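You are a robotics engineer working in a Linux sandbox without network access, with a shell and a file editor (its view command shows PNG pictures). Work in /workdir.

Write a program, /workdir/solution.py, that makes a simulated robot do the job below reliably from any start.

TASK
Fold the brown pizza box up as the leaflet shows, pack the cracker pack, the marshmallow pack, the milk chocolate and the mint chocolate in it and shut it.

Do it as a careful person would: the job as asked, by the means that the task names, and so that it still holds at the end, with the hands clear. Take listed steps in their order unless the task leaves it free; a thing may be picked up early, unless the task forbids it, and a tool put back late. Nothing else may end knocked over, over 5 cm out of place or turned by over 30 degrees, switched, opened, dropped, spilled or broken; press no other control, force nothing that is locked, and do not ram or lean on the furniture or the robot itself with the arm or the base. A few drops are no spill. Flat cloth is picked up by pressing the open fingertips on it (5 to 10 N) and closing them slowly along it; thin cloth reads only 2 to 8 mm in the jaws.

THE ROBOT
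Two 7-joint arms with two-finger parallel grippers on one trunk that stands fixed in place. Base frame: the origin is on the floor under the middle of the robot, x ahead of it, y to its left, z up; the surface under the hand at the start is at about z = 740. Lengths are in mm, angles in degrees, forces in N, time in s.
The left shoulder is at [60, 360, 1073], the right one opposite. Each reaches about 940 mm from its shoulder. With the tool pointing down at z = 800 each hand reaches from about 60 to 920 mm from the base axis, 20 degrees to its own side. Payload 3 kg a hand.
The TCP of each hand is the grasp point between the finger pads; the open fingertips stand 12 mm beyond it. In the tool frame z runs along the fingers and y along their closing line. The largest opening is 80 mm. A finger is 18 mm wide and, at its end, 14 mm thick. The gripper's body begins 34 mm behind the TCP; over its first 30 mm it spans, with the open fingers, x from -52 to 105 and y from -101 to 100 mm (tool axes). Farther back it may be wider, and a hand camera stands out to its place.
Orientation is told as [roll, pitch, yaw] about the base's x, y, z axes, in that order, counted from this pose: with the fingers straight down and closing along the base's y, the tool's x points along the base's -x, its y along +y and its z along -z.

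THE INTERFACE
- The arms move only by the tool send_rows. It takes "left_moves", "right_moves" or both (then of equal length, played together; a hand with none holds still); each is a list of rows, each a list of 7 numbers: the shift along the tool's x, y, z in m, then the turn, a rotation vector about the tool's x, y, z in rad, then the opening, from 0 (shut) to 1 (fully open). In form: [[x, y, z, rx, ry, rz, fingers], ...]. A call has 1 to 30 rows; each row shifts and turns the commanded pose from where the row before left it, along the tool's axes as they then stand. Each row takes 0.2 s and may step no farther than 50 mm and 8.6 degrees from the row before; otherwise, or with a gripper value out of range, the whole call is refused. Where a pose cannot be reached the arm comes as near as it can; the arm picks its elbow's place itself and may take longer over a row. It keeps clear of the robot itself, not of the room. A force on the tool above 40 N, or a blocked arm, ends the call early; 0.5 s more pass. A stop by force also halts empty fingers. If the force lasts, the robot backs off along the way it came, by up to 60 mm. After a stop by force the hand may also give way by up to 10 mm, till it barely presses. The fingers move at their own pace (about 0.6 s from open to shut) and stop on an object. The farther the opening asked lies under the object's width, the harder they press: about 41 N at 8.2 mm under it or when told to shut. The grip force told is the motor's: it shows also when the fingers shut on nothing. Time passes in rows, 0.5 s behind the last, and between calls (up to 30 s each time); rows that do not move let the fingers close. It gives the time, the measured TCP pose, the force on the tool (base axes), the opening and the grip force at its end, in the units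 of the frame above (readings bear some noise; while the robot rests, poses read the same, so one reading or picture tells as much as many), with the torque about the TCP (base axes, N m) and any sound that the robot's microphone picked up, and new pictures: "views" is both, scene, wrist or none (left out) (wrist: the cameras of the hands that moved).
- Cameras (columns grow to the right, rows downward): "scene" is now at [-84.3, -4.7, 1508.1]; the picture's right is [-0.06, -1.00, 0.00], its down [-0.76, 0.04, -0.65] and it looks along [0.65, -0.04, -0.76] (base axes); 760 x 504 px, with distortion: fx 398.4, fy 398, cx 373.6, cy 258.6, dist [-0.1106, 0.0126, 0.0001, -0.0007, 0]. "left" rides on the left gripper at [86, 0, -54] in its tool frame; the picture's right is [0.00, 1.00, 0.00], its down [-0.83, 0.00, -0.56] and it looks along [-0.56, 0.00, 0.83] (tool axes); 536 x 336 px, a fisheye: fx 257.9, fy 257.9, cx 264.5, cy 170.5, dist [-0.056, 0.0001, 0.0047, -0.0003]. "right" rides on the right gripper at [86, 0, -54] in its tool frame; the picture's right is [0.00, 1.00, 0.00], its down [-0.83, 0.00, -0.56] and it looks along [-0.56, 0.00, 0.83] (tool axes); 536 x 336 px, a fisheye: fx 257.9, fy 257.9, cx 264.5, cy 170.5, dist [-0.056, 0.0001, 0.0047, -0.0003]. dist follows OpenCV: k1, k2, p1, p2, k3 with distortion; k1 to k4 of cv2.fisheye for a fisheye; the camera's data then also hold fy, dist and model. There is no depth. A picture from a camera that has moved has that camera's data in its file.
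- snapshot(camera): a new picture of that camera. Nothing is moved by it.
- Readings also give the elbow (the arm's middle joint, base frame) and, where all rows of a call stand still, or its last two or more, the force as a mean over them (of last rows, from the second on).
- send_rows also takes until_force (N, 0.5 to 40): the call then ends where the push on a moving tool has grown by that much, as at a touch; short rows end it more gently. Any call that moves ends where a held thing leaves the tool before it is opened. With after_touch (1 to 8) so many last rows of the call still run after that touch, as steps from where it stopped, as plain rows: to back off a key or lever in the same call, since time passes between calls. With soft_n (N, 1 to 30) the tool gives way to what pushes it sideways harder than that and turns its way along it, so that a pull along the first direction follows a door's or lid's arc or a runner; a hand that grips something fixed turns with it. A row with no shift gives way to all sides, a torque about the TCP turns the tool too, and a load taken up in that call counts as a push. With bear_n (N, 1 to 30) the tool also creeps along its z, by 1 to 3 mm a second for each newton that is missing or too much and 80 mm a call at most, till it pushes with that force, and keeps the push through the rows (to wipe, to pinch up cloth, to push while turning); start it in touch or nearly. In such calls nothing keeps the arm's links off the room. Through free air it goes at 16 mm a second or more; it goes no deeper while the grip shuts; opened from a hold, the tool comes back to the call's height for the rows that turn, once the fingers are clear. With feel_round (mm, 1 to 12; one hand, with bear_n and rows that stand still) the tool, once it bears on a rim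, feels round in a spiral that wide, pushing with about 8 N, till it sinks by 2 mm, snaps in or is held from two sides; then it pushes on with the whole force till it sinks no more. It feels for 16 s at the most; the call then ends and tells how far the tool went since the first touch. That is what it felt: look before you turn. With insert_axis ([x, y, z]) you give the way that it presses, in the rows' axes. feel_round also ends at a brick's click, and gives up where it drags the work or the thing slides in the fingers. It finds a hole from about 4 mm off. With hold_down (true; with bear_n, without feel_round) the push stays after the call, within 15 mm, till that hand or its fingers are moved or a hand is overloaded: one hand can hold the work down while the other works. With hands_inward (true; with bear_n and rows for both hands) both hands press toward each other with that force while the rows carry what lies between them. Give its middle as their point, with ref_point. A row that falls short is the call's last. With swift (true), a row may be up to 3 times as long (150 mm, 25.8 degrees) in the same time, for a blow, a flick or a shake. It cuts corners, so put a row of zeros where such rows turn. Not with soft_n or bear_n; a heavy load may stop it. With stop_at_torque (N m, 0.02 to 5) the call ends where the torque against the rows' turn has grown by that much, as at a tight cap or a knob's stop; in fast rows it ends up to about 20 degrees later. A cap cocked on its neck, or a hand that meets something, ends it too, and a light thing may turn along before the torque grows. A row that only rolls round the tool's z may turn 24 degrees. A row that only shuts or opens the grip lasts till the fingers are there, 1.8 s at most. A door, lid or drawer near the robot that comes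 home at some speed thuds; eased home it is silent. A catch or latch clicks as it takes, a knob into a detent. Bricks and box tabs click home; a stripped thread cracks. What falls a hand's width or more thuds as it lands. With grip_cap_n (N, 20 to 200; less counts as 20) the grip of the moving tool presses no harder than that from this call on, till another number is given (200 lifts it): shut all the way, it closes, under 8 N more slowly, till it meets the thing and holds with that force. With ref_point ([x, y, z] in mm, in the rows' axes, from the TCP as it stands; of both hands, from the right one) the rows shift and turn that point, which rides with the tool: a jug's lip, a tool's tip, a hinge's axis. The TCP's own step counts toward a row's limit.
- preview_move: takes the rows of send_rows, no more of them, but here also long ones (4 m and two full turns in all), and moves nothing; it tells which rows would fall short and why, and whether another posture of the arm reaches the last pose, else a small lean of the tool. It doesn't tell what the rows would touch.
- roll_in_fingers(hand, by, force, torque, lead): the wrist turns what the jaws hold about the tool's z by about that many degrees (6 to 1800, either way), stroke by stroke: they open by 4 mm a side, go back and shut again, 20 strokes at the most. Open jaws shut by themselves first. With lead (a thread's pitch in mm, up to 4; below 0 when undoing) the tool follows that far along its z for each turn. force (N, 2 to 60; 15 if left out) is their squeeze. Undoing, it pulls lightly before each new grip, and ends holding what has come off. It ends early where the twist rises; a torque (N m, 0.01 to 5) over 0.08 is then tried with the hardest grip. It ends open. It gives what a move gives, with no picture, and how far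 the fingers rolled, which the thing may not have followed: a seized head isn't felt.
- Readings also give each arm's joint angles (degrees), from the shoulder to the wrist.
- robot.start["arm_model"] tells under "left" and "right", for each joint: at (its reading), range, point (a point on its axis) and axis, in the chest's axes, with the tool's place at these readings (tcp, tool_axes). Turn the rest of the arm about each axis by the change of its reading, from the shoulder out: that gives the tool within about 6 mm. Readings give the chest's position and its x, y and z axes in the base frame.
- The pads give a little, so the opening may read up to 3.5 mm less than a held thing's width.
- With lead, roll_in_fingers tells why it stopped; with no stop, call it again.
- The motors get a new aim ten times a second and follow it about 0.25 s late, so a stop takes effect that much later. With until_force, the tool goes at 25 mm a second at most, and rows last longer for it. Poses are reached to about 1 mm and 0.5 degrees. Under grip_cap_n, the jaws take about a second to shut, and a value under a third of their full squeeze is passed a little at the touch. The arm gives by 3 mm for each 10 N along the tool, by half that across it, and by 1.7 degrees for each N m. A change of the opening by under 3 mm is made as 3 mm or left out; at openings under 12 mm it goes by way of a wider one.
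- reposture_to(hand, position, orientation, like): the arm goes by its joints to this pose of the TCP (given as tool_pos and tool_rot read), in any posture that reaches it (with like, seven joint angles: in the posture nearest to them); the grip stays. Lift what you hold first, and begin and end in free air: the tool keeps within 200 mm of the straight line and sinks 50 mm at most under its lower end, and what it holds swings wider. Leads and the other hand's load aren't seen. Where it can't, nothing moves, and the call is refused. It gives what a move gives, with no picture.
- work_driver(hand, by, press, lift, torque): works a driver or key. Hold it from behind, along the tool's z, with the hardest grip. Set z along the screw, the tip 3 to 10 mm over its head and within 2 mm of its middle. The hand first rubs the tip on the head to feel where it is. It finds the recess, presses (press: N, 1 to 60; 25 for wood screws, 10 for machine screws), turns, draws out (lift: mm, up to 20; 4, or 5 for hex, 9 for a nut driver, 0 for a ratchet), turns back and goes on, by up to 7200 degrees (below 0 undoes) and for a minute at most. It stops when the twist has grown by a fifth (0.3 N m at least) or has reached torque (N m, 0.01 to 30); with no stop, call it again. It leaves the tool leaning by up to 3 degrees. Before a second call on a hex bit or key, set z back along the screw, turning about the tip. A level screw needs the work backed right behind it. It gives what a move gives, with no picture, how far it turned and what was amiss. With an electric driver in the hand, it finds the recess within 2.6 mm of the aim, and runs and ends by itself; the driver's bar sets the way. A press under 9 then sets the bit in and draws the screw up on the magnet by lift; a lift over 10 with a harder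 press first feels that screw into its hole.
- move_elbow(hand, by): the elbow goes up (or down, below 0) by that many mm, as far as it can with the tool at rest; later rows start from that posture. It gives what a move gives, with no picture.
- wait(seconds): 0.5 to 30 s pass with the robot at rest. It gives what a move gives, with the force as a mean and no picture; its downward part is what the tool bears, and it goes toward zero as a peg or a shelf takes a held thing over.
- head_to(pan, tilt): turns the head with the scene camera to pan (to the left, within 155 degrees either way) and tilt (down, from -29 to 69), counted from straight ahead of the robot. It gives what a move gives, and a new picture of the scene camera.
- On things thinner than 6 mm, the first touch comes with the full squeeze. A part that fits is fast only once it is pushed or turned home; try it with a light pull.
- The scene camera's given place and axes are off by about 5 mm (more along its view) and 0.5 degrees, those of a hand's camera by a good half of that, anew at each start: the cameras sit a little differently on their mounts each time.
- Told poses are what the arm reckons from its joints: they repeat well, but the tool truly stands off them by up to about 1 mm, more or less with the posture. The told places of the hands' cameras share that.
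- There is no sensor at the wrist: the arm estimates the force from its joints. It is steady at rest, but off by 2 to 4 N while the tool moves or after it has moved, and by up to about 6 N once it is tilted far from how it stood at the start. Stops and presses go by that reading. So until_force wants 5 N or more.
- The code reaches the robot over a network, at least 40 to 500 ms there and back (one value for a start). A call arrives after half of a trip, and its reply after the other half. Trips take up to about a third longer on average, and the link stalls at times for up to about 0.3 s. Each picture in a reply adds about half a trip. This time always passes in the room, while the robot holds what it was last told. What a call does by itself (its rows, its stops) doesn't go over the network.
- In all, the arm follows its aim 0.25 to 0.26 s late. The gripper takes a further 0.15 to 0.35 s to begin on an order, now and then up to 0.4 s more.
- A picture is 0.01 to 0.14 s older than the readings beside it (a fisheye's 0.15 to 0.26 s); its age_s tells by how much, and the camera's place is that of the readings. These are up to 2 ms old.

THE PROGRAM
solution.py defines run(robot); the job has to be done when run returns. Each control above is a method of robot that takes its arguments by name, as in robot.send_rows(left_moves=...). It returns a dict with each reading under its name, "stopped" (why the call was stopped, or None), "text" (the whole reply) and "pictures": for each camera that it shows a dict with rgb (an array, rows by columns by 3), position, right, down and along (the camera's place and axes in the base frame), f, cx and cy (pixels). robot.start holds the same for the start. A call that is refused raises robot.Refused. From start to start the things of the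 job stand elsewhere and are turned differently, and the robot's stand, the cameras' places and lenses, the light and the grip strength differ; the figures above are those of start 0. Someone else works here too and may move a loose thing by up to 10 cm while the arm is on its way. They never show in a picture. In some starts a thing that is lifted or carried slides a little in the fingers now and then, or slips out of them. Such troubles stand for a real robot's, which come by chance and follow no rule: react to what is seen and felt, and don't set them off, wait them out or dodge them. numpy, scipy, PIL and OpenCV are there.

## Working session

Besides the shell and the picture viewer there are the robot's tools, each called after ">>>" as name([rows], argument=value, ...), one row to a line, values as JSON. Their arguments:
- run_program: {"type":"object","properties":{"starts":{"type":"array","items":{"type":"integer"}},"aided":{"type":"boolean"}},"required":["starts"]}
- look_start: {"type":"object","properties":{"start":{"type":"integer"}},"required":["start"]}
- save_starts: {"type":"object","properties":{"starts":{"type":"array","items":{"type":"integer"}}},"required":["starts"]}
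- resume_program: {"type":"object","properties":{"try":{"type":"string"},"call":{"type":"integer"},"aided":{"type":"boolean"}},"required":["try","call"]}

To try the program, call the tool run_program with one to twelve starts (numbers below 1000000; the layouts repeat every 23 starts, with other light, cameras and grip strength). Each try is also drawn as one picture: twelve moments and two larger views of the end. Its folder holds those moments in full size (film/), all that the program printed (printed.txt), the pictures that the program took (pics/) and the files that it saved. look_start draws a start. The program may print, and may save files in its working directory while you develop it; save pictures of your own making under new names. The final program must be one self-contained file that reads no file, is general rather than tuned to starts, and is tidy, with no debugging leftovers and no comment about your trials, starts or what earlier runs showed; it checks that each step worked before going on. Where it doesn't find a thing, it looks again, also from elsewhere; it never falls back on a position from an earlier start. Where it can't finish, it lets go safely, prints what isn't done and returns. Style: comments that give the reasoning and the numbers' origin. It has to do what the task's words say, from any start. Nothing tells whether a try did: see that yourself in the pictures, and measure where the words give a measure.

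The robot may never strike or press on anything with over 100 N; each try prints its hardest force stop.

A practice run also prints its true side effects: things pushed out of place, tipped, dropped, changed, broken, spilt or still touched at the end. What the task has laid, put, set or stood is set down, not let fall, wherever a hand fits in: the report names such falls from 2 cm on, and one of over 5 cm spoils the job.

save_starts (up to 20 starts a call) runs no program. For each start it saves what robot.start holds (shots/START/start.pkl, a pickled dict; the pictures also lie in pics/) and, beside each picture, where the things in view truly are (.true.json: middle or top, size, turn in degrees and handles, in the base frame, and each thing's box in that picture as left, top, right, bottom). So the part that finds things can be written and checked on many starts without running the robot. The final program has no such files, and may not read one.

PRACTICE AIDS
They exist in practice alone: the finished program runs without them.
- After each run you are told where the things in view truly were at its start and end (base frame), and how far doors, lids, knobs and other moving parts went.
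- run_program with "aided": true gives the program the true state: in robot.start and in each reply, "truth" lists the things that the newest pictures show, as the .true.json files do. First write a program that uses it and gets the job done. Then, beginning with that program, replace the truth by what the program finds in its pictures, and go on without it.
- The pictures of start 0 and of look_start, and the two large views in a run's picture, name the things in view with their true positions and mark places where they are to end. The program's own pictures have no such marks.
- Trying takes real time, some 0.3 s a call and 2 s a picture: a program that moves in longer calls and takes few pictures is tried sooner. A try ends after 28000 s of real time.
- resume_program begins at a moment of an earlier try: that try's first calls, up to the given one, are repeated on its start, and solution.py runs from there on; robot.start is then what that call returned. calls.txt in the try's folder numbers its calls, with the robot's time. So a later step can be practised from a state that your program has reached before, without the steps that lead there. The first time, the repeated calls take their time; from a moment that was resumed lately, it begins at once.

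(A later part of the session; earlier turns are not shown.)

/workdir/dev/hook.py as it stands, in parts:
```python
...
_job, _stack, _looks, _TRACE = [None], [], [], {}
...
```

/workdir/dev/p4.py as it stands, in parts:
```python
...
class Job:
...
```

```bash
cd /workdir; cat dev/p4.py | sed -n 520,1000p
```

```text
            for _ in range(5):
                force = push() - idle
                if force > wanted - 2:
                    return x, force
                x -= (wanted - force) / (3.5 if both else 1.8)
                if x < rims.edge - (15 if both else 26):
                    break
                go((x, z), step=0.8)
            if push() - idle < wanted - 7:
                raise Trouble('the fingers missed the edge')
            return x, push() - idle

        def on_arc(angle, share=1):
            """Aims so far past the edge that the arms' give (3.3 N a mm upward) leaves a push along the rim, which
            keeps the finger from slipping, and one across it, which bends the crease."""
            along = share * np.interp(angle, (first, 30), (force, 17))
            across = share * np.interp(angle, (first, 20), (force * sin(first), 4.5))
            return (rims.hinge + rims.width * cos(angle) - (along * cos(angle) + across * sin(angle)) / stiffness,
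                    0.6 + rims.width * sin(angle) - (along * sin(angle) - across * cos(angle)) / 3.3)

        go((rims.edge + 3.5, 0.5), step=1.5)
        idle = push()
        # Lifting the edges gives the push a lever.  It takes more friction where the other hand holds the blank down.
        x, _ = squeeze(rims.edge + 0.5, 0.5, 18 if rims.pair and not both else 9)
        go((x, 8), step=1.5)
        x, force = squeeze(x, 8, 25)                # the creases give at about 19 N
        first = math.degrees(math.asin(7.4 / rims.width))
        stiffness = force / (rims.hinge + rims.width * cos(first) - x)
        go(*map(on_arc, [*np.arange(first + 2, 35, 2), *np.arange(36, 56, 2.5)]))
        # The pads grip the edges, so they leave by the way they came, lest they drag the rims down.
        go(*[on_arc(angle, (angle - 32) / 22) for angle in (50, 46, 42, 38, 35, 32)])
        go((rims.hinge + (rims.width + 8) * cos(32), (rims.width + 8) * sin(32)), step=3)
        go((rims.edge + 6, 22), step=6)

    def push_over(self, rims, hand, start):
        def go(*points, **options):
            self.go_together([hand], rims.finger, *points, **options)

        go(*map(rims.behind, [*np.arange(start, rims.peak - 1, 4), rims.peak]))
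        self.arms.wait(rims.hold)                   # a crease takes more set while it is held
        go(*map(rims.behind, np.arange(rims.peak - 2, 88 if rims.pair else 40, -8)))
        if rims.pair:
            go((rims.foot[0], *rims.behind(90)[1:]), rims.foot, step=5)
        self.folds[rims.names[hand]] = SET * rims.peak

    def raise_rims(self, rims):
        """Folds up those of the rims that do not stand yet.  Pushed over together, the light blank would slide toward
        the weaker crease.  So one finger stands still as a stop: against a low rim, or at the foot of a finished one."""
        def near(hand, more, out=0):
            x, z, lean = rims.behind(angles[hand] + more)
            return rims.finger(hand, max(x, out), z, lean)

        angles = {hand: self.angle(name) for hand, name in rims.names.items()}
        to_do = sorted((hand for hand in angles if angles[hand] < rims.enough), key=lambda hand: -angles[hand])
        rims.level = dict.fromkeys(angles, 0)
        self.go_together(angles, rims.finger, (rims.edge + 4.5, 60))
        rims.level = self.feel_table({hand: rims.finger(hand, rims.edge + 4.5, 0) for hand in angles})
        free = angles.keys() - to_do
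        if angles[to_do[0]] < 10:
            # One rim alone would not buckle but tilt the blank, so a free hand presses that down with about 22 N,
            # just inside its own rim: farther in, the wrists would meet.
            over = (rims.edge + 4.5, 70), (48, 70, -2), (48, 10, -2)
            self.go_together(free, rims.finger, *over)
            self.go_together(free, rims.finger, (48, -8, -2), step=3)
            self.buckle(rims, to_do)
            angles.update(dict.fromkeys(to_do, 27))
            self.go_together(free, rims.finger, *over[::-1], (rims.edge + 4.5, 20))
        self.go_together(free, rims.finger, (rims.edge, 8, 0), rims.foot, step=5)
        self.go_together(to_do, near, (-5, rims.edge + 6), (-5,), step=5)
        self.go_together(to_do, near, (3,), step=2)
        for hand in to_do:
            if angles[hand] >= 10:
                self.push_over(rims, hand, angles[hand] + 7)
        self.go_together(angles, rims.finger, (rims.edge + 4.5, 12, 0), step=6)
        self.go_together(angles, rims.finger, (rims.edge + 4.5, 90, 0))

    def rims_stand(self, rims):
        # The lookouts see a rim at about 60 degrees edge on, and then cannot make it out.
        self.look()
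        return min([self.measure(name, unclear=60) for name in rims.names.values()]) >= rims.enough

    def fold_pair(self, part, *figures):
        def act():
            self.keep_place(self.places[0])
            self.raise_rims(rims)

        rims = Rims({hand: f'{hand} {part}' for hand in HANDS}, *figures)
        self.insist(act, lambda: self.rims_stand(rims), 5)

    def fold_sides(self):
        # At 142 degrees the ears meet the flat front and back walls.  The front wall later draws the sides upright.
        self.fold_pair('side', SIDE_Y * Y, FLOOR_X, WALL, 146, 10, 70)

    def fold_wings(self):
        # They have to rest near the upright to go inside the sides by themselves.
        self.fold_pair('wing', WING_Y * Y, LID_X, RIM, 160, 3, 80)

    def turn_ears(self, ears):
        """Pinches two ears across from each other and turns them in; each hand holds the box for the other."""
        def at(hand, angle, opening, z=31):
            way = vec(-SIDE[hand] * sin(angle), ends[hand] * cos(angle), 0)
            return hand_at(vec(SIDE[hand] * FLOOR_X, ends[hand] * 81, z) + 42 * way, -Z, -way, opening)

        def as_found(hand, *rest):
            return at(hand, found[hand], *rest)

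        def clear(hand, x, y):
            return hand_at((SIDE[hand] * x, ends[hand] * y, 90), -Z, SIDE[hand] * X, 34)

        ends = {hand: PANELS[name][3][1] for hand, name in ears.items()}        # -1 in front, 1 at the back
        found = {hand: min(self.angle(name), 90) for hand, name in ears.items()}
        self.keep_place(self.places[0])
        self.go_together(HANDS, clear, (135, 75))
        self.go_together(HANDS, as_found, (34, 80))
        self.go_together(HANDS, as_found, (34,), step=12)
        self.go_together(HANDS, as_found, (0,), rows=2)
        self.check_pinch(HANDS)
        for hand in HANDS:
            self.go(hand, *[at(hand, angle, 0) for angle in np.linspace(found[hand], 148, 20)])
            self.check_pinch([hand])
            self.folds[ears[hand]] = 86
        self.arms.wait(3)
        self.go_together(HANDS, at, *[(angle, 0) for angle in range(140, 99, -8)])
        self.go_together(HANDS, at, (100, 26), rows=2)
        self.go_together(HANDS, at, (100, 26, 58))
        self.go_together(HANDS, clear, (125, 75))

    def fold_ears(self):
        def has_worked():
            self.look()
            return min([self.measure(name) for name in ears.values()]) > 70

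        for left, right in (('front', 'back'), ('back', 'front')):
            ears = {'left': f'left {left} ear', 'right': f'right {right} ear'}
            self.insist(lambda: self.turn_ears(ears), has_worked)

    def hold_down(self):
        """The right hand presses on the lid with about 20 N, leaning out of the left hand's way."""
        def at(z):
            return hand_at((0, 215, z + FINGER_X * sin(35)), -Z * cos(35) - X * sin(35), X, 80)
        self.go('right', at(90), at(12))
        self.go('right', at(-4), step=4)

    def lift_front(self):
        """From beyond the table's edge, the left hand pushes on the free end of the front wall's strip and swings
        it up about the crease at the floor."""
        def at(y, z, lean=0):
            return corner_at(vec(0, y, z), -Y, lean)

        def on_arc(angle, push):
            return at(-FLOOR_Y - 98 * cos(angle) + push, 99 * sin(angle) - 5, -np.clip(0.55 * (angle - 55), 0, 25))

        self.go('left', at(TIP_Y - 10, 90), at(TIP_Y - 10, 20))
        self.go('left', at(TIP_Y - 10, -8), step=8)
        self.go('left', at(TIP_Y + 4, -8), step=2)
        self.go('left', at(TIP_Y + 7, 18), step=3)
        self.go('left', *[on_arc(angle, 5 if angle < 62 else 7) for angle in range(18, 100, 3)])
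        self.arms.wait(3)
        self.go('left', *[on_arc(angle, -2) for angle in range(95, 44, -6)], at(-170, 110))
        self.folds['front'] = 55

    def crease_top(self):
        """Pinches the inner wall and bends the strip at the first of its two close creases.  Left to itself the
        second one takes all the bend, and the tabs then miss their slots.  A push along the wall keeps it straight."""
        def at(front, top, inner, push=0, opening=0, along=22):
            ways = [vec(0, -cos(angle), sin(angle)) for angle in np.cumsum((front, top, inner))]
            return hand_at(vec(0, -FLOOR_Y, HALF) + vec(WALL - push, 7, along) @ ways, -ways[2], -X, opening)

        def through(*keys):
            self.go('left', *[at(*point) for a, b in zip(keys, keys[1:]) for point in np.linspace(a, b, 6)[1:]])

        found = self.angle('front'), 2, 1, 0
        self.go('left', at(*found, 60, 75))
        self.go('left', at(*found, 60), step=12)
        self.go('left', at(*found), rows=2)
        self.check_pinch(['left'])
        through(found, (82, 6, 4, 2), (82, 14, 8, 5), (80, 32, 8, 5), (62, 55, 8, 4), (40, 88, 4, 3))
        self.folds.update(front=66, top=58)
        self.arms.wait(3)
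        through((40, 88, 4, 3), (48, 54, 0, 0))
        self.go('left', at(48, 54, 0, 0, 30), rows=2)
        self.go('left', at(48, 42, 0, 0, 30, 65), step=15)

    def roll_in(self):
        """The open left hand rolls the inner wall over the ears with its inner finger, while its outer finger backs
        the front wall; then the jaws shut on both."""
        def at(y, z, opening, lean=0):              # y and z are the outer pad's
            across = Y * cos(lean) - Z * sin(lean)
            return hand_at(vec(0, y, z) + opening / 2 * across, np.cross(across, X), -X, opening)

        def through(*points):
            for point in points:
                self.go('left', at(*point), step=3, rows=4)

        if self.angle('inner') < 30:
            # The inner wall has to press the ears down, and so draw the sides upright, before the front wall
            # is upright: else that gets between the sides and blocks them.
            self.go('left', at(-189, 125, 40), at(-189, 80, 40), at(-130, 80, 40))
            through((-118, 74, 40), (-110.5, 57.5, 38, -8), (-103, 41, 36, -15), (-89, 39, 38, -15), (-89, 41, 45, -5))
        else:                                       # it has been in before, and now hangs over the ears like a hook
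            self.go('left', at(-170, 100, 42, -40), at(-150, 28, 42, -40))
            through((-104, 36, 42, -40), (-88, 41, 42, -40), (-88, 42, 44, -20), (-90, 43, 46))
        through((-89, 34, 45))
        self.rise(['right'], 110)                   # from here on the jaws hold the wall against themselves
        through((-88, 27, 40), (-88, 18, 32), (-90, 20, 33, 8), (-90, 12, 33, 8))
        for _ in range(4):
            # Leaning inward, the inner pad lifts the tabs over the floor.
            through((-89, 11.5, 23, 8), (-89, 11, 17, 8), (-87.5, 11, 14))
            # The palm, 46 mm above the tips, then bears on the wall with 10 N, so that the tabs drop into their slots
            # as the jaws shut.  With the pads off the card again, it presses them home with 20 N.
            through((-87.5, 2, 14), (-80.5, 2, 0), (-89, 2, 17), (-91, -3, 21))
            if self.arms.clicks >= 2:
                break
        self.folds.update({'front': 90, 'top': 86, 'inner': 94, 'left side': 89, 'right side': 89,
                           'left front ear': 90, 'right front ear': 90})
        self.go('left', at(-120, 12, 75), rows=2)
        self.go('left', at(-105, 100, 80))

    def end_overhangs(self):
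        """Whether the fingers can get down at the strip's end while its crease lies on the table."""
        end = self.box.out([(x, TIP_Y + 7, 0) for x in (-FINGER_Y, FINGER_Y)])
        return on_table(self.table, end).max() < -6 and on_table(self.table, self.box.out(-FLOOR_Y * Y)) > 8

    def fold_front(self):
        def act():
            self.keep_place(self.places[0], anyway=self.angle('front') < 30 and not self.end_overhangs())
            self.hold_down()
            if self.angle('front') < 30:
                self.lift_front()
            if self.angle('top') < 30:
                self.crease_top()
            self.roll_in()

        def has_worked():
            # The tabs click as they lock.  Should that go unheard, the pictures decide: they meet over half of the
            # locked wall's marks, and a quarter if it has sprung out again.
            self.look()
            if self.angle('inner') > 80:
                if self.arms.clicks >= 2 or share_met(fit_box(self.views, self.box, self.folds)[2], ['top', 'inner']) > 0.5:
                    return True
                self.folds.update(front=55, top=52, inner=62)
                self.locate()
            self.measure('front')
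            return False

        self.insist(act, has_worked, 4)

    def fold_flap(self):
        """The flap gets only half a crease: the lid has no catch but the flap's spring against the front wall.
        The left hand holds the box against the push, and draws it to where the right hand reaches."""
        def act():
            self.go('right', corner_at(vec(60, 230, 200), X))
            self.clamp(pose)
            if self.angle('flap') < flap.enough:
                self.drag(pose, self.places[1])
                self.go('right', corner_at(vec(0, 300, 130), Y, -6, -1))
                self.raise_rims(flap)
                self.go('right', corner_at(vec(100, 220, 180), Y, -6, -1))
            self.drag(pose, self.places[2])
            self.go('left', pose, rows=2)

        flap, pose = Rims({'right': 'flap'}, 0 * Y, FLAP_Y, RIM, 94, 2, 36), front_clamp()
        self.insist(act, lambda: self.rims_stand(flap))

    # ---- Packing ----

    def lies_packed(self, name):
        self.look(['left'])
        place = PLACES[name]
        x, y, z = self.box.into(self.packs[name].out(corners(name))).T
        return (abs(x).max() < place.half_width and place.front < y.min() and y.max() < place.back
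                and z.max() < place.level + PACKS[name][2] + 3)

    def pack(self):
        for name in PLACES:
            self.insist(lambda: self.move_pack(name, standing_box(self.box), True), lambda: self.lies_packed(name), 8)
            self.packed.add(name)

    # ---- Shutting ----

    def raise_back(self):
        """Pinches the flap and pulls the lid up by it, so that the back wall's crease bends and not the lid's."""
        def pinch(back, flap, opening=0, along=18):
            slope = back + flap
            return hand_at(on_flap(back, 0, flap, along), -vec(0, cos(slope), sin(slope)), X, opening)

        def above(y, z, opening):
            return hand_at((0, y, z), -Z, X, opening)

        def through(*keys):
            self.go('right', *[pinch(*point) for a, b in zip(keys, keys[1:]) for point in np.linspace(a, b, 12)[1:]])

        self.go('right', above(FLAP_Y + 13, 80, 34))
        self.go('right', above(FLAP_Y + 13, 16, 34), step=15)
        self.go('right', above(FLAP_Y, 20, 34), step=4)
        self.go('right', above(FLAP_Y, 20, 0))
        self.check_pinch(['right'])
        through((0, 90), (35, 52), (92, 47))
        self.check_pinch(['right'])
        self.folds.update(back=35, lid=5)
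        self.arms.wait(2)
        through((92, 47), (34, 52))
        self.go('right', pinch(34, 52, 80), rows=2)
        self.go('right', pinch(34, 52, 80, -5), step=8)

    def lower_lid(self):
        """The right hand's rear finger pushes the lid over, while the left hand holds the light box by a corner."""
        def behind(back, lid, along):
            if back + lid >= 90:
                return rear_finger_at(on_lid(back, lid, along, -HALF))
            # Up to the upright the pad pushes the lid's end.  The flap, 40 mm long, then stands between fingers of
            # 46 mm; so the hand leans back, or its palm would catch the flap and straighten it.
            lean, depth = -min(0.65 * (90 - back - lid), 25), np.interp(back + lid, (45, 78), (5, 12.5))
            return rear_finger_at(on_lid(back, lid, LID + HALF, -HALF) + depth * vec(0, sin(lean), -cos(lean)), lean)

        def press(z, out=0):
            across = -X * cos(51) - Z * sin(51)
            return hand_at(vec(-73.5 - out, -87, z) - FINGER_X * across, X * sin(51) - Z * cos(51), across)

        def through(*keys):
            self.go('right', *[behind(*point) for a, b in zip(keys, keys[1:]) for point in np.linspace(a, b, 12)])

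        self.go('left', press(70), press(58))
        self.go('left', press(45), step=3)
        start, bent = (self.angle('back') - 2, self.angle('lid') - 5, 147), self.angle('lid') + 3
        if self.arms.aim['right'].p[2] > TABLE_Z + 200:         # it comes from a look, not from the flap
            self.go('right', raised(behind(*start), 90))
            self.go('right', behind(*start), step=12)
        # The back wall's crease gives first, till the wall meets the ears; the lid keeps what bend it had.
        through(start, (80, bent, 147), (90, max(bent, 17), 146), (91, max(bent, 47), 148))
        self.folds.update(SPRUNG)
        self.go('left', press(60), press(70, 50))
        self.go('right', *[behind(*point) for point in np.linspace((91, 47, 148), (90, 58, 145), 5)[1:]])

    def tuck_flap(self):
        """The right hand straddles the lid's end: its rear finger presses the lid down while its front finger bends
        the flap inside the front wall.  The left hand stands behind the back wall against that push."""
        def straddle(gape, flap, along=28, more=0):
            front = on_flap(86, 94 - gape, flap, along, -HALF)
            rear = min((on_lid(86, 94 - gape, d, -HALF) for d in range(50, 150)),
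                       key=lambda point: abs(np.linalg.norm(point - front) - 80))
            _, y, z = rear - front
            return rear_finger_at(rear + more * Y, math.degrees(math.atan2(z, y)))

        def on_top(gape, along=100):
            return rear_finger_at(on_lid(86, 94 - gape, along, -HALF))

        self.go('left', backstop(-170, 110, 110), backstop(-60, 110, 90), backstop(-25, 100, 32))
        self.go('left', backstop(-25, 87.5, 32), step=4)
        # The front finger comes from well above the flap: met edge on, that would be pushed straight.
        self.go('right', straddle(30, 10), step=6)
        keys = (30, 10, 28, 0), (30, 44, 28, 0), (21, 80, 28, 3), (18, 98, 28, 5), (13, 98, 28, 5), (9.5, 92, 22, 4)
        self.go('right', *[straddle(*point) for a, b in zip(keys, keys[1:]) for point in np.linspace(a, b, 8)[1:]])
        self.go('right', on_top(9.5), step=4)
        self.go('right', on_top(-2), step=2)
        self.arms.move({'right': [self.box.pose(on_top(30))], 'left': [self.box.pose(backstop(-25, 110, 40))]}, 6)
        self.arms.move({'right': [self.box.pose(on_top(60, 140))], 'left': [self.box.pose(backstop(-120, 120, 100))]})

    def shut(self):
        def act():
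            if self.angle('back') < 20:
                self.keep_place(self.places[2])
                pose = front_clamp(-35, 35, 45)
                self.clamp(pose)
                self.raise_back()
                self.go('left', pose, rows=2)
                self.go('left', drawn_back(pose, 50))
            if self.angle('back') + self.angle('lid') < 150:
                self.lower_lid()
            self.tuck_flap()

        def has_worked():
            self.rise(['right'], 250)               # clear of a lid that springs up
            if self.angle('lid') < 10:              # the go ended before the lid was bent
                self.look()
                return False
            self.folds.update(SHUT)
            self.views = self.views_from_above(HANDS)
            if not self.locate(enough=0.5):         # a sprung lid meets up to 0.4 of a shut one's marks
                if self.locate_by_pack():
                    return False
                self.look()
            return self.angle('back') + self.measure('lid') > 176

        self.look()
        self.insist(act, has_worked)


def run(robot):
    job = Job(robot)
    steps = [('finding the things', job.survey), ('setting out the blank', job.set_out),
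             ('folding the sides', job.fold_sides), ('folding the ears', job.fold_ears),
             ('folding the front wall', job.fold_front), ('folding the wings', job.fold_wings),
             ('folding the flap', job.fold_flap), ('packing', job.pack), ('shutting the lid', job.shut)]
    try:
        while steps:
            steps[0][1]()
            del steps[0]
        print('The box is folded, packed and shut.')
    except Exception as trouble:                    # whatever went wrong, the hands have to let go
        print(f'Stopped at {steps[0][0]}: {trouble}.  Not done: {", ".join(name for name, _ in steps)}.')
    try:
        job.let_go()
        job.stand_aside(*HANDS)
    except (Trouble, robot.Refused) as trouble:
        print(f'The hands could not be drawn back: {trouble}.')
```

```bash
cd /workdir; cat dev/p3.py | sed -n 1,420p | grep -n "" | sed -n '150,420p' | cut -d: -f2-; cat dev/x8.py; cat dev/hook.py
```

```text
        for hand, pose in poses:
            pose = frame.pose(pose)
            pose = pose._replace(p=pose.p + shifts)
            # An arm follows less closely when nearly stretched.  Nearer than 360 mm to its own shoulder,
            # it swings its wrist inward, toward the other one.
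            span = reach_of(hand, pose)[0]
            cost += (span - STRETCH + 10).clip(0) + (span - STRETCH + 30).clip(0) / 10
            cost += (table.into(pose.p)[:, 0] - DEPTH + 30).clip(0)
            cost += (360 - np.linalg.norm((pose.p - SHOULDER[hand])[:, :2], axis=1)).clip(0)
        for sign, points in ((1, supported), (-1, overhanging)):
            for x, y, margin in points:
                cost += (margin - sign * on_table(table, frame.out((x, y, 0)) + shifts)).clip(0)
        if cost.min() < best[0]:
            best = cost.min(), Frame(*shifts[cost.argmin(), :2], TABLE_Z, yaw)
    return best[1]


def apart(a, b, lever=200):
    """How far two frames are apart, with their turn counted at this distance."""
    return np.linalg.norm(a.origin - b.origin) + lever * abs(math.radians(wrap(a.yaw - b.yaw)))


def between_frames(a, b, step):
    return [a.toward(b, share) for share in np.linspace(0, 1, int(apart(a, b) / step) + 2)]


# ---------------------------------------------------------------------------------------------------
# Poses at the box, in the box frame
# ---------------------------------------------------------------------------------------------------
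SET = 0.57                          # a crease springs back to this share of the angle to which it was bent
SIDE_Y, WING_Y = 25, 227            # where the fingers push: the flat blank balances at the first


def finger_room(frame):
    """The blocks that hold the fingers while they push on the sides and the wings."""
    return [block(frame, 153, SIDE_Y - 16, SIDE_Y + 16, 50), block(frame, 141, WING_Y - 16, WING_Y + 16, 50)]


def lookout(hand):
    """High over the hand's own side; its camera then sees the whole box."""
    return hand_at((SIDE[hand] * 130, 40, 220), -Z, SIDE[hand] * X, 80)


def edge_grip(hand, frame, y, tilt):
    """Shut fingers on the table against the side edge of the blank, leaning by tilt toward their shoulder."""
    outward, point = SIDE[hand] * X, vec(SIDE[hand] * (FLOOR_X + WALL), y, 0)
    pose = corner_at(point, outward, -3)
    Q = turn(unit(np.cross(Z, frame.into(SHOULDER[hand]) - point)), tilt)
    pose = Pose(point + Q @ (pose.p - point), Q @ pose.R, 0)
    return raised(pose, -(pose.p + pose.R @ vec(0, 0, TIP))[2] + abs(pose.R[2, :2]) @ (FINGER_X, FINGER_Y))


def edge_grips(frame):
    """The grip on both edges that is nearest to the point of balance and in reach, and its y."""
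    for y, tilt in ((SIDE_Y, 0), (SIDE_Y, 6), (-40, 6), (-100, 6), (-100, 12), (-100, 17)):
        grips = {hand: edge_grip(hand, frame, y, 0) for hand in HANDS}
        for hand in HANDS:
            if reach_of(hand, frame.pose(grips[hand]))[0] > STRETCH - 8:
                grips[hand] = edge_grip(hand, frame, y, tilt)
        if all(reach_of(hand, frame.pose(grip))[0] < STRETCH - 8 for hand, grip in grips.items()):
            break
    return grips, y


class Rims:
    """The two sides, the two wings or the flap, and the poses of the fingers that fold them.  The creases lie hinge
    away from the point middle.  Each is bent to peak degrees for hold seconds, and should then stay at enough."""

    def __init__(self, names, middle, hinge, width, peak, hold, enough):
        self.names, self.middle, self.hinge, self.width = names, middle, hinge, width
        self.peak, self.hold, self.enough = peak, hold, enough
        self.pair, self.edge, self.foot = len(names) == 2, hinge + width, (hinge + HALF, 3, 0)
        self.outward = {hand: PANELS[name][3] for hand, name in names.items()}
        self.level = dict.fromkeys(names, 0)

    def finger(self, hand, x, z, lean=-6):
        way = self.outward[hand]
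        return corner_at(self.middle + x * way + (z + self.level[hand]) * Z, way, lean, 1 if self.pair else -1)

    def behind(self, angle):
        """x, z and lean for a finger behind a rim at this angle.  Up to the upright its side pushes the rim's edge,
        11.5 mm above its tip; beyond that its corner pushes the rim's face."""
        along = self.width - (angle >= 90) * np.interp(angle, (90, 140), (11.5, 7.5))
        x, z = self.hinge + along * cos(angle) + HALF * sin(angle), HALF + along * sin(angle) - HALF * cos(angle)
        if angle < 90:
            return x, max(z - 11.5, 1), 0
        return x, z, min(0.4 * (angle - 90), 20) if self.pair else -3


def on_lid(back, lid, along, inside=0.0):
    """The point so far along the lid from its crease and so far off its inner side, at these two crease angles."""
    slope = back + lid
    return vec(0, FLOOR_Y + BACK * cos(back) + along * cos(slope) - inside * sin(slope),
               HALF + BACK * sin(back) + along * sin(slope) + inside * cos(slope))


def on_flap(back, lid, flap, along, inside=0.0):
    slope = back + lid + flap
    return on_lid(back, lid, LID) + along * vec(0, cos(slope), sin(slope)) + inside * vec(0, -sin(slope), cos(slope))


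def rear_finger_at(point, lean=0):
    """The wide open right hand with the tip of its rear pad at the point; the front finger is lower by lean."""
    return hand_at(point - 40 * vec(0, cos(lean), sin(lean)), vec(0, sin(lean), -cos(lean)), X, 80)


def backstop(x, y, z):
    """The left hand's shut fingers behind the back wall, leaning out of the right hand's way."""
    return corner_at(vec(x, y + FINGER_X, z), vec(-sin(40), cos(40), 0), 35)


def front_clamp(x=0, z=10, lean=0, opening=30):
    """The left hand astride the finished front wall."""
    return hand_at((x, -80.5, z), -Z * cos(lean) + X * sin(lean), -X, opening)


def plan_places(table):
    """Where the box is to lie for its walls, for its flap, and for packing and shutting."""
    squeezes = [(h, corner_at(vec(SIDE[h] * x, y, 0), SIDE[h] * X, -6)) for h in HANDS for x, y in ((131, SIDE_Y), (119, WING_Y))]
    ears = [(h, hand_at((SIDE[h] * x, y, 31), -Z, SIDE[h] * X)) for h in HANDS for x, y in ((79, -123), (125, -75))]
    # The front wall is lifted from beyond the table's edge, while its crease lies on the table.
    walls = place_box(table, squeezes + ears, [(0, -FLOOR_Y, 20), (-131, SIDE_Y, 10), (131, SIDE_Y, 10)],
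                      [(x, TIP_Y + 7, 14) for x in (-FINGER_Y, 0, FINGER_Y)])
    flap = [('right', corner_at(vec(0, FLAP_Y + RIM + 5, 0), Y, -6, -1)), ('left', front_clamp())]
    shut = [('right', hand_at((0, FLAP_Y + 13, 16), -Z, X)), ('right', rear_finger_at(vec(0, -20, 50))),
            ('left', backstop(-25, 100, 32))]
    corners = [(-FLOOR_X, -87, 10), (FLOOR_X, -87, -25)]        # the left one gets pressed down
    flap_place = place_box(table, flap, [(0, -50, 5), (0, FLAP_Y + RIM, 30)], near=walls)
    return walls, flap_place, place_box(table, shut, corners, near=flap_place)
# practice: true angles while the tabs are pressed
_go8 = Job.go
def _go_tabs(self, hand, *poses, **k):
    _go8(self, hand, *poses, **k)
    if _stack[-1] in ('roll_in', 'press_tabs') and poses[-1].p[2] < 35:
        spy = self.robot; spy.n += 1; r = spy.r.snapshot(camera='left'); self.arms.clicks += r['text'].count('click')
        T = {t['name'][16:]: t for t in r.get('truth') or []}
        a = [T.get(n, {}).get('now', math.nan) for n in ('front wall', 'wall top', 'inner wall', 'left side', 'right side', 'left front ear', 'right front ear')]
        w = [vec(-cos(x), sin(x)) for x in np.cumsum(a[:3])]
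        tab = vec(-84, 1.5) + 47.5 * w[0] + 7 * w[1] + 48.5 * w[2]
        b = T.get('')
        _w('        true', _r(a, 1), 'tab', _r(tab, 1), b and (_r(self.box.into(vec(*b['centre'])), 1), round(wrap(b['yaw'] - self.box.yaw), 1), b.get('tilt')), r['text'].count('click') or '')
Job.go = _go_tabs
def _stop(self): raise Trouble('practice ends')
Job.fold_wings = _stop


# ===== development hooks (not part of the final program) =====
import pickle as _pk, time as _tm
_log = open('log.txt', 'w')
def _w(*a, show=False):
    print(*a, file=_log, flush=True)
    if show: print(*a)
def _r(v, d=0): return np.round(np.array(v, float), d).tolist() if d else np.round(np.array(v, float)).astype(int).tolist()
_NM = {'front wall': 'front', 'wall top': 'top', 'inner wall': 'inner', 'back wall': 'back', 'lid flap': 'flap'}
_RANGE = [[-164.0, 164.0], [-99.0, 99.0], [-164.0, 164.0], [6.0, 174.0], [-164.0, 164.0], [-33.0, 179.0], [-209.0, 119.0]]
class _Spy:
    def __init__(s, robot):
        s.r, s.start, s.Refused, s.n, s.t, s.truth, s.pic = robot, robot.start, robot.Refused, 0, 0, {}, 0
    def __getattr__(s, name):
        def call(**k):
            s.n += 1
            try: r = getattr(s.r, name)(**k)
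            except s.Refused as e:
                _w(s.n, name, 'REFUSED', str(e)[:200], show=True); raise
            s.t = r.get('time_s', s.t)
            for t in r.get('truth') or []:
                o = s.truth.get(t['name'])
                if o and t['name'] in (*PACKS, 'brown pizza box') and np.linalg.norm(vec(*t['centre']) - o['centre']) > 8: _w('      MOVED', t['name'], _r(o['centre']), _r(t['centre']), 'since', o['at'], 'tilt', t.get('tilt'))
                s.truth[t['name']] = dict(t, at=s.n)
            if name == 'snapshot': _w(s.n, 'snapshot', k['camera']); return r
            what = ''.join(h[0].upper() + str(len(k[h + '_moves'])) for h in HANDS if h + '_moves' in k) or name + ' ' + k.get('hand', '')
            notes = [l for l in r['text'].split('\n') if 'heard' in l or 'out of reach' in l]
            j = _job[0]; loc = (lambda p: j.box.into(p)) if j and j.box else (lambda p: p); rot = (lambda f: f @ j.box.axes) if j and j.box else (lambda f: f)
            _w(s.n, f't{s.t:.0f}', what, *[f"| {_r(loc(vec(*r[h + '_tool_pos'])))} F{_r(rot(vec(*r[h + '_contact_force'])))} o{r[h + '_opening']:.1f}" for h in HANDS],
               *([_r(r[k['hand'] + '_joint angles'])] if 'hand' in k else []), (r['stopped'] or '')[:75], *[l[-90:] for l in notes],
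               *[f'LIM{h[0]}{i + 1}={q:.0f}' for h in HANDS for i, (q, (lo, hi)) in enumerate(zip(r[h + '_joint angles'], _RANGE)) if min(q - lo, hi - q) < 8])
            if name == 'send_rows' and set(_stack) & set(_TRACE):
                for cam in _TRACE[(set(_stack) & set(_TRACE)).pop()].split():
                    s.n += 1
                    for t in s.r.snapshot(camera=cam).get('truth') or []: s.truth[t['name']] = dict(t, at=s.n)
                b = s.truth.get('brown pizza box')
                _w('        true', {''.join(w[0] for w in k.split()): v for k, v in _true_state(s)[1].items()}, b and (_r(loc(vec(*b['centre']))), b.get('tilt')))
            if (r['stopped'] and 'until_force' not in k) or any('reach' in l for l in notes): print(s.n, _stack[-1:], (r['stopped'] or '')[:60], *[l[-75:] for l in notes])
            return r
        return call
_job, _stack, _looks, _TRACE = [None], [], [], {}
def _true_state(spy):
    T = {k: t for k, t in spy.truth.items() if t['at'] >= spy.n - 1}
    ang = {k[16:]: round(t['now']) for k, t in T.items() if k.startswith('brown pizza box ') and 'now' in t and abs(t['now']) > 2}
    return T, ang
def _wrap(name):
    f = getattr(Job, name)
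    def g(self, *a, **k):
        _job[0] = self; _stack.append(name); spy = self.robot; c0 = _tm.process_time()
        _w('  ' * len(_stack) + '>>', name, *[x for x in a if isinstance(x, (str, dict)) and len(str(x)) < 40])
        try: return f(self, *a, **k)
        except Exception as e:
            _w('   !!', name, repr(e)[:150])
            if not isinstance(e, Trouble) and len(_stack) == 1: import traceback; _w(traceback.format_exc()[-900:], show=True)
            raise
        finally:
            _stack.pop()
            if name in ('locate', 'survey', 'locate_by_pack'):
                T, ang = _true_state(spy); b = T.get('brown pizza box') or spy.truth.get('brown pizza box')
                e = b and self.box and _r([*self.box.into(vec(*b['centre']))[:2], wrap(b['yaw'] - self.box.yaw)], 1)
                _w(spy.n, f't{spy.t:.0f}', _stack[:1], 'box', self.box and _r([*self.box.origin[:2], self.box.yaw]), 'err', e, 'share', sorted(set(_shares))[::-1][:3], 'true', ang, 'est', {k: round(v) for k, v in self.folds.items()})
                _shares.clear()
                _looks.append(dict(n=spy.n, step=list(_stack), box=self.box and (*self.box.origin, self.box.yaw), folds=dict(self.folds), mounts=dict(self.mounts), card=self.card, truth=T,
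                                   table=self.table and (*self.table.origin, self.table.yaw), packs={k: (*f.origin, f.yaw) for k, f in self.packs.items()},
                                   pics=[(v.name, v.picture) for v in self.views]))
                _pk.dump(_looks, open('looks.pkl', 'wb'))
            if name == 'measure': _w('      ->', a[0], round(self.angle(a[0])))
            if name in ('see_packs', 'find_packs'):
                for p, fr in self.packs.items():
                    t = spy.truth.get(p)
                    if t and t['at'] == spy.n: _w('      ', p, _r([*fr.origin[:2], fr.yaw]), 'err', _r([*fr.into(vec(*t['centre']))[:2], wrap(t['yaw'] - fr.yaw, 180)], 1), 'z', t['centre'][2])
            if not _stack: print(name, spy.n, f't{spy.t:.0f}', end='; ')
    setattr(Job, name, g)
for _n, _f in list(vars(Job).items()):
    if callable(_f) and _n not in '__init__ go go_together rise fly view blocks_beside blocks_now blocks_later grasp_for lies_handy spot_for check_pinch work_room stand_aside insist angle views_from_above supports held_frame end_overhangs set_box gap flat_in'.split(): _wrap(_n)
_shares, _sm, _mf = [], share_met, measure_fold
def share_met(*a):
    v = _sm(*a); _shares.append(round(float(v), 2)); return v
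def measure_fold(*a):
    r = _mf(*a); _w('      measured', a[3], r[0], 'q', round(float(r[1]), 2)); return r
_fp, _fits = fit_pack, []
def fit_pack(views, card, name, around):
    f = _fp(views, card, name, around); j = _job[0]; t = j.robot.truth.get(name)
    c = f and f.out((0, 0, PACKS[name][2] / 2))
    _w('      FIT', name, f and (_r(j.box.into(c)), 'yaw', round(wrap(f.yaw - j.box.yaw, 180)), 'tilt', round(f.tilt)), 'true', t and (_r(j.box.into(vec(*t['centre']))), round(wrap(t['yaw'] - j.box.yaw, 180)), t['tilt']))
    _fits.append(dict(name=name, card=card, around=around.origin, truth=t, mounts=dict(j.mounts), box=(*j.box.origin, j.box.yaw), packs={k: (*p.origin, p.yaw) for k, p in j.packs.items()}, packed=set(j.packed), pics=[(v.name, v.picture) for v in views]))
    _pk.dump(_fits, open('fits.pkl', 'wb'))
    return f
_run = run
def run(robot):
    _run(_Spy(robot))
```

```bash
cd /workdir; cat > /tmp/tabs.py <<'E'
import sys,re,glob
for d in sorted(glob.glob(f'runs/{sys.argv[1]}_start*')):
    if len(sys.argv)>2 and d.split('start')[1] not in sys.argv[2:]: continue
    L=open(d+'/log.txt').read().split('\n')
    print('==',d)
    f=False; prev=''
    k=0
    for l in L:
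        if '>> roll_in' in l: f=True; k=0
        if not f: continue
        if l.strip().startswith('true'):
            k+=1
            if k>3:
                m=re.match(r'\d+ t\d+ \S+ \| (\[.*?\]) F(\[.*?\]) o([\d.]+)',prev)
                a=re.search(r'true \[(.*?)\] tab (\[.*?\])',l)
                an=a.group(1).split(', ')
                print(m and m.group(1)[m.group(1).index(',')+1:-1], m and m.group(2), m and m.group(3), '|', *an[:4], a.group(2), 'CLICK'*(prev.count('click')), l.split(')')[-1])
        prev=l
E
python3 /tmp/tabs.py 072 102 105 107 110 111 209
```

```text
== runs/072_start102
 -76, 24 [0, 4, 4] 24.8 | 90.5 85.6 75.8 89.1 [-61.5, 3.4]   
 -78, 22 [1, 1, 1] 16.6 | 89.4 70.8 103.2 88.3 [-72.3, 3.2]   
 -80, 23 [0, 0, -1] 12.8 | 89.6 69.9 105.5 88.2 [-73.5, 3.1]   
 -80, 19 [0, 0, 12] 13.1 | 89.5 70.0 105.3 88.2 [-73.5, 3.1]   
 -81, 18 [-1, -1, 9] 9.0 | 89.9 74.9 105.5 88.6 [-77.6, 2.3]   
 -81, 18 [1, 1, 0] 16.9 | 89.6 76.7 102.2 88.6 [-76.3, 2.2]   
 -79, 17 [-3, 0, 18] 21.1 | 90.3 86.8 92.3 89.0 [-76.3, 0.9] CLICKCLICK  
 -83, 24 [0, -1, -1] 75.2 | 89.4 87.9 91.3 89.1 [-76.3, 0.8]   
== runs/072_start105
 -76, 21 [0, 2, 0] 26.0 | 88.7 90.1 71.6 89.2 [-61.8, 3.4]   
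 -80, 21 [1, 1, 0] 18.6 | 89.6 73.3 97.4 88.5 [-69.5, 3.3]   
 -80, 21 [1, 0, -1] 14.7 | 89.3 71.8 101.1 88.2 [-71.4, 3.2]   
 -81, 19 [-4, -2, 16] 15.0 | 89.3 71.9 101.0 88.2 [-71.4, 3.2]   
 -81, 19 [-2, -2, 14] 13.8 | 89.3 71.1 102.8 88.2 [-72.2, 3.2]   
 -81, 19 [0, 1, 0] 17.0 | 89.4 70.3 104.5 88.2 [-73.0, 3.2]   
 -81, 19 [-7, -3, 28] 20.9 | 89.4 71.5 103.1 88.3 [-72.8, 3.1]   
 -76, 21 [0, -1, -2] 23.9 | 89.3 70.9 103.4 88.2 [-72.6, 3.2]   
 -80, 21 [1, 0, -1] 17.0 | 89.4 70.9 102.9 88.2 [-72.2, 3.2]   
 -80, 22 [0, 1, 0] 14.5 | 89.3 71.2 102.2 88.2 [-71.8, 3.2]   
 -80, 18 [-4, -2, 16] 15.0 | 89.3 71.7 101.5 88.2 [-71.6, 3.2]   
 -81, 18 [-1, 0, 12] 13.3 | 89.4 70.7 103.7 88.3 [-72.7, 3.2]   
 -80, 19 [-2, 1, 2] 16.8 | 89.4 70.3 104.5 88.3 [-73.0, 3.2]   
 -80, 18 [-7, -4, 28] 20.9 | 89.5 71.3 103.3 88.3 [-72.8, 3.1]   
 -77, 21 [0, -1, -1] 23.9 | 89.3 71.0 103.3 88.3 [-72.6, 3.2]   
 -79, 21 [0, 1, 1] 16.8 | 89.4 70.7 103.3 88.3 [-72.3, 3.2]   
 -80, 23 [0, 2, -1] 14.5 | 89.3 71.4 101.8 88.2 [-71.6, 3.2]   
 -80, 19 [-1, 2, 13] 15.0 | 89.3 71.7 101.4 88.2 [-71.5, 3.2]   
 -81, 19 [-1, 0, 15] 12.9 | 89.5 70.3 104.8 88.3 [-73.3, 3.1]   
 -81, 19 [0, 2, 1] 17.2 | 89.6 75.3 103.6 88.5 [-76.3, 2.3]   
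 -79, 17 [-2, 0, 22] 21.2 | 90.4 88.2 90.9 89.1 [-76.2, 0.7] CLICKCLICK  
 -83, 24 [0, 0, -1] 75.2 | 89.4 88.3 90.8 89.2 [-76.2, 0.8]   
== runs/072_start107
 -77, 20 [0, -1, 1] 24.0 | 88.7 83.8 81.0 88.8 [-64.4, 3.4]   
 -79, 22 [1, 0, -1] 16.0 | 89.5 70.3 104.3 88.2 [-72.9, 3.2]   
 -80, 24 [0, -1, -1] 13.2 | 89.5 70.1 104.6 88.2 [-73.0, 3.2]   
 -80, 19 [-2, -2, 12] 14.0 | 89.4 70.5 104.1 88.2 [-72.9, 3.2]   
 -81, 19 [-3, -2, 11] 8.8 | 90.0 71.2 108.9 88.4 [-77.5, 2.8]   
 -81, 19 [0, 0, 0] 16.8 | 89.7 70.2 107.3 88.4 [-75.3, 3.0]   
 -80, 19 [-4, -4, 21] 20.8 | 89.7 70.6 106.7 88.4 [-75.1, 2.9]   
 -76, 21 [0, -1, -2] 24.0 | 89.6 70.3 106.9 88.3 [-75.1, 3.0]   
 -78, 21 [0, 0, -2] 17.2 | 89.7 69.9 107.1 88.3 [-74.9, 3.0]   
 -80, 23 [1, 0, -1] 14.0 | 89.7 70.0 106.9 88.3 [-74.8, 3.0]   
 -80, 19 [0, -1, 11] 14.0 | 89.7 70.4 106.5 88.4 [-74.8, 3.0]   
 -81, 19 [0, -2, 9] 8.8 | 90.0 72.3 108.0 88.4 [-77.6, 2.6]   
 -81, 19 [1, 1, -1] 16.8 | 89.6 75.4 103.5 88.5 [-76.3, 2.3]   
 -79, 17 [-3, -1, 17] 20.8 | 90.5 85.9 93.3 89.0 [-76.3, 0.9] CLICKCLICK  
 -82, 24 [1, 0, -2] 75.2 | 89.4 87.2 92.0 89.1 [-76.3, 0.9]   
== runs/072_start110
 -75, 23 [2, 2, 3] 26.6 | 89.2 93.0 66.8 89.5 [-60.3, 3.4]   
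 -77, 24 [2, 4, 4] 21.0 | 90.5 76.7 89.7 88.7 [-65.8, 3.3]   
 -80, 23 [2, 1, 1] 14.7 | 89.2 72.5 99.8 88.3 [-70.8, 3.2]   
 -79, 19 [1, -1, 12] 15.0 | 89.2 72.1 100.6 88.2 [-71.2, 3.2]   
 -81, 19 [0, -1, 11] 11.9 | 89.6 70.1 106.0 88.3 [-74.1, 3.1]   
 -80, 19 [2, 2, 1] 16.4 | 89.8 69.8 108.2 88.3 [-75.7, 3.0]   
 -80, 19 [0, -2, 23] 20.6 | 89.8 70.3 107.6 88.3 [-75.6, 2.9]   
 -76, 23 [3, 1, -1] 23.4 | 89.7 70.1 107.5 88.3 [-75.4, 3.0]   
 -78, 22 [3, 2, -1] 16.4 | 89.7 69.8 107.7 88.3 [-75.3, 3.0]   
 -80, 24 [1, 1, 1] 13.6 | 89.7 69.9 107.5 88.3 [-75.2, 3.0]   
 -79, 19 [0, -1, 12] 13.6 | 89.7 70.3 107.1 88.3 [-75.2, 3.0]   
 -80, 19 [1, -1, 11] 9.1 | 89.9 74.6 105.7 88.6 [-77.5, 2.4]   
 -80, 19 [2, 0, 1] 17.1 | 89.6 75.7 103.2 88.6 [-76.3, 2.3]   
 -79, 17 [-2, -1, 18] 21.0 | 89.9 84.1 95.0 88.9 [-76.3, 1.2] CLICKCLICK  
 -81, 25 [1, 0, -1] 75.6 | 89.4 85.2 93.9 89.0 [-76.3, 1.2]   
== runs/072_start111
 -77, 21 [-1, 2, -2] 24.2 | 88.8 84.4 80.0 88.8 [-64.0, 3.4]   
 -79, 21 [-1, 1, -1] 18.3 | 89.7 72.3 99.0 88.4 [-70.0, 3.3]   
 -80, 24 [-2, 2, 0] 14.2 | 89.5 77.7 101.3 88.6 [-76.3, 2.1]   
 -80, 18 [-6, 1, 8] 14.2 | 89.6 80.6 98.5 88.7 [-76.3, 1.7] CLICKCLICK  
 -80, 18 [-4, 2, 7] 9.1 | 89.6 81.5 99.0 88.8 [-77.5, 1.6]   
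 -80, 18 [0, 1, 0] 17.1 | 89.5 81.4 97.6 88.8 [-76.2, 1.6]   
 -79, 17 [-6, 1, 16] 21.1 | 90.3 86.4 92.7 89.0 [-76.3, 0.9]   
 -83, 24 [-1, 2, -1] 75.2 | 89.4 88.1 91.0 89.1 [-76.2, 0.8]   
== runs/072_start209
 -76, 24 [-1, 0, 6] 25.5 | 89.9 88.8 71.9 89.2 [-61.0, 3.4]   
 -78, 24 [0, 2, 6] 19.3 | 90.3 73.7 95.3 88.5 [-68.0, 3.3]   
 -81, 23 [0, 0, 1] 14.3 | 89.5 78.2 100.8 88.6 [-76.3, 2.0]   
 -80, 18 [-2, -1, 9] 14.3 | 89.5 80.8 98.2 88.8 [-76.2, 1.7] CLICKCLICK  
 -80, 18 [-3, -1, 10] 9.0 | 89.6 82.0 98.5 88.8 [-77.5, 1.5]   
 -80, 18 [0, -1, 0] 17.1 | 89.5 82.1 96.9 88.8 [-76.2, 1.5]   
 -80, 17 [-4, -3, 20] 21.0 | 90.0 89.0 90.1 89.2 [-76.2, 0.6]   
 -83, 24 [0, -2, 1] 74.8 | 89.4 89.1 90.0 89.2 [-76.2, 0.7]   
```

```bash
cd /workdir; sed -n 1,140p dev/p0.py; grep -n "clicks" dev/p2.py; sed -n '/def send/,/def wait/p' dev/p2.py
```

```text
"""Folds a flat pizza box blank, packs four packs into it and shuts it.

Lengths are in mm, angles in degrees, forces in N.  The "box frame" has its origin on the table under
the middle of the box's floor, x to the box's right, y toward the lid and z up.
"""
import contextlib
import functools
import itertools
import math
import re
from collections import namedtuple

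import cv2
import numpy as np
from scipy.optimize import least_squares
from scipy.spatial import ConvexHull
from scipy.spatial.transform import Rotation

X, Y, Z = np.eye(3)
HANDS = ('left', 'right')
SIDE = {'left': -1, 'right': 1}     # sign of the box's x on which each hand works
TABLE_Z = 740
Pose = namedtuple('Pose', 'p R opening')        # of a hand: its TCP, its axes and its jaws


class Trouble(Exception):
    """A step did not come out as it should."""


def vec(*values):
    return np.array(values, float)


def unit(v):
    return v / np.linalg.norm(v, axis=-1, keepdims=True)


def sin(deg):
    return np.sin(np.radians(deg))


def cos(deg):
    return np.cos(np.radians(deg))


def turn(axis, deg):
    return Rotation.from_rotvec(axis * math.radians(deg)).as_matrix()


def wrap(deg, period=360):
    return (deg + period / 2) % period - period / 2


class Frame:
    """A frame on the table: its origin and the direction of its x axis.  Only that of a fallen pack is then tilted,
    about a level axis."""

    def __init__(self, x, y, z, yaw, tilt=0, about=X):
        self.origin, self.yaw, self.tilt, self.about = vec(x, y, z), yaw, tilt, about
        self.axes = turn(about, tilt) @ turn(Z, yaw)

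    def out(self, points):
        return self.origin + np.asarray(points, float) @ self.axes.T

    def into(self, points):
        return (np.asarray(points, float) - self.origin) @ self.axes

    def pose(self, pose):
        return Pose(self.out(pose.p), self.axes @ pose.R, pose.opening)

    def carry(self, other, goal):
        """Where the other frame gets to if it rides along while this one goes to the goal."""
        return Frame(*goal.out(self.into(other.origin)), other.yaw + goal.yaw - self.yaw)

    def moved(self, dx, dy, dyaw):
        return Frame(*self.out((dx, dy, 0)), self.yaw + dyaw)

    def toward(self, other, share):
        return Frame(*self.origin + share * (other.origin - self.origin), self.yaw + share * wrap(other.yaw - self.yaw))

64:        self.robot, self.reply, self.clicks = robot, robot.start, 0
80:        self.clicks += reply['text'].count('click')
    def send(self, tracks, **options):
        """One call.  Gives the number of the row in which it was stopped, or 0."""
        for hand, track in tracks.items():
            options[hand + '_moves'] = [
                [*(a.R.T @ (b.p - a.p) / 1000).tolist(), *Rotation.from_matrix(a.R.T @ b.R).as_rotvec().tolist(),
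                 float(np.clip(b.opening / 80, 0, 1))] for a, b in zip([self.aim[hand]] + track, track)]
        self.note(self.robot.send_rows(**options))
        self.aim.update({hand: track[-1] for hand, track in tracks.items()})
        stopped = self.reply['stopped']
        for hand in HANDS:
            if stopped or hand + ' hand out of reach' in self.reply['text']:
                self.take_measured(hand)
        # No pack is under 30 mm wide.  Card that snaps over between the jaws is told as a loss too, but is none.
        if self.carrying and ('held thing' in (stopped or '') or self.opening(self.carrying) < 10):
            self.carrying = None
            raise Slip('the pack slipped out')
        row = re.search(r'row (\d+)', stopped or '')
        return int(row[1]) if row else int(bool(stopped))

    def move(self, paths, step=40, rows=1, **options):
        """Moves the hands through their lists of poses.  A brief peak of force stops the robot and makes both
        hands give way; they then rejoin their paths a little before that row.  A third stop is a real obstacle."""
        tracks, stops = self.track(paths, step, rows), 0
        goals = {hand: track[-1] for hand, track in tracks.items()}
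        while any(tracks.values()):
            before = dict(self.aim)
            row = self.send({hand: track[:30] for hand, track in tracks.items()}, **options)
            if row:
                stops += 0.5 if 'held thing' in self.reply['stopped'] else 1
                if stops >= 3:
                    raise Trouble(self.reply['stopped'])
                length = len(max(tracks.values(), key=len))
                tracks = {h: ([before[h]] + tracks.get(h, [before[h]] * length))[max(row - 3, 0):] for h in HANDS}
                rejoin = self.track({hand: track[:1] for hand, track in tracks.items()}, step=6)
                tracks = {hand: rejoin[hand] + track[1:] for hand, track in tracks.items()}
            else:
                rest = {hand: track[30:] for hand, track in tracks.items()}
                tracks = self.track(rest, 45)
        if any(np.linalg.norm(self.aim[hand].p - goal.p) > 1 for hand, goal in goals.items()):
            self.send({hand: track[:30] for hand, track in self.track({h: [g] for h, g in goals.items()}, step).items()})
            if any(np.linalg.norm(self.aim[hand].p - goal.p) > 8 for hand, goal in goals.items()):
                raise OutOfReach('a pose is out of reach')

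    def lower(self, hand, pose, force):
        """Goes to the pose unless it meets this force on the way.  Says whether it got there."""
        return not self.send(self.track({hand: [pose]}, step=5), until_force=force)
```

```bash
cd /workdir; cat > dev/x9.py <<'E'
# practice: dwell with the jaws shut
_go9 = Job.go
def _go_dwell(self, hand, *poses, **k):
    _go9(self, hand, *poses, **k)
    if _stack[-1] == 'roll_in' and poses[-1].opening == 0 and poses[-1].p[2] < 35:
        for _ in range(4): _go9(self, hand, *poses, rows=2)
Job.go = _go_dwell
E
dev/mk.sh hook.py x8.py x9.py; cat dev/mk.sh; sed -n '/def track/,/def send/p' dev/p2.py;  sed -n '/^class Arms/,/def track/p' dev/p2.py
```

```text
2026 ../solution.py
#!/bin/sh
# mk.sh [extra files]: builds solution.py
cd /workdir/dev && cat p0.py p1.py p1b.py p2.py p3.py p4.py "$@" > ../solution.py && python3 -c "import ast;ast.parse(open('../solution.py').read())" && wc -l ../solution.py
    def track(self, paths, step=40, rows=1):
        """Cuts straight moves through the poses into rows of at most step mm and 8 degrees, alike for both hands."""
        tracks, last = {hand: [] for hand in paths}, self.aim
        for poses in zip(*paths.values()):
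            goals = dict(zip(paths, poses))
            shifts = {h: goal.p - last[h].p for h, goal in goals.items()}
            turns = {h: Rotation.from_matrix(last[h].R.T @ goal.R) for h, goal in goals.items()}
            n = math.ceil(max(rows, *(np.linalg.norm(s) / step for s in shifts.values()),
                              *(math.degrees(t.magnitude()) / 8 for t in turns.values())) - 1e-6)
            for h, goal in goals.items():
                tracks[h] += [Pose(last[h].p + shifts[h] * k / n,
                                   last[h].R @ Rotation.from_rotvec(turns[h].as_rotvec() * k / n).as_matrix(),
                                   goal.opening) for k in range(1, n + 1)]
            last = goals
        return tracks

    def send(self, tracks, **options):
class Arms:
    """Moves the hands through poses in the base frame.  Keeps the commanded poses, from which rows count."""

    def __init__(self, robot):
        self.robot, self.reply, self.clicks = robot, robot.start, 0
        self.carrying = None            # the hand that holds a pack
        self.aim = {hand: self.measured(hand) for hand in HANDS}

    def measured(self, hand):
        R = Rotation.from_euler('xyz', self.reply[hand + '_tool_rot'], degrees=True).as_matrix() @ DOWN
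        return Pose(vec(*self.reply[hand + '_tool_pos']), R, self.opening(hand))

    def opening(self, hand):
        return self.reply[hand + '_opening']

    def force(self, hand):
        return vec(*self.reply[hand + '_contact_force'])

    def note(self, reply):
        self.reply = reply
        self.clicks += reply['text'].count('click')

    def wait(self, seconds):
        self.note(self.robot.wait(seconds=seconds))

    def take_measured(self, hand):
        """After a stop, rows count from where the arm stands, less what it gives under its load (by the data sheet)."""
        p, R, _ = self.measured(hand)
        load = self.force(hand) @ R * (np.linalg.norm(self.force(hand)) > 5)
        self.aim[hand] = Pose(p - R @ (load * (0.15, 0.15, 0.3)), R, self.aim[hand].opening)

    def reposture(self, hand, pose, elbow_out=True):
        """Goes to a pose in free air, in a set posture: rows alone let the posture drift.  With the elbows out
        and low, both hands can work close together.  Says whether the robot could do it."""
        span, twist = reach_of(hand, pose)
        x, y, _ = pose.p - SHOULDER[hand]
        bearing, elbow = SIDE[hand] * math.degrees(math.atan2(y, x)), min(250 - span / 4, 150)
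        like = ([bearing - 80, 35, 88, elbow, -42, 55, twist + 30] if elbow_out else
                [bearing, span / 4 - 112, 0, elbow, 0, 50, twist])
        rpy = Rotation.from_matrix(pose.R @ DOWN).as_euler('xyz', degrees=True)
        try:
            self.note(self.robot.reposture_to(hand=hand, position=pose.p.tolist(), orientation=rpy.tolist(),
                                              like=[float(angle) for angle in like]))
        except self.robot.Refused:
            return False
        self.take_measured(hand)
        return not self.reply['stopped']

    def track(self, paths, step=40, rows=1):
```

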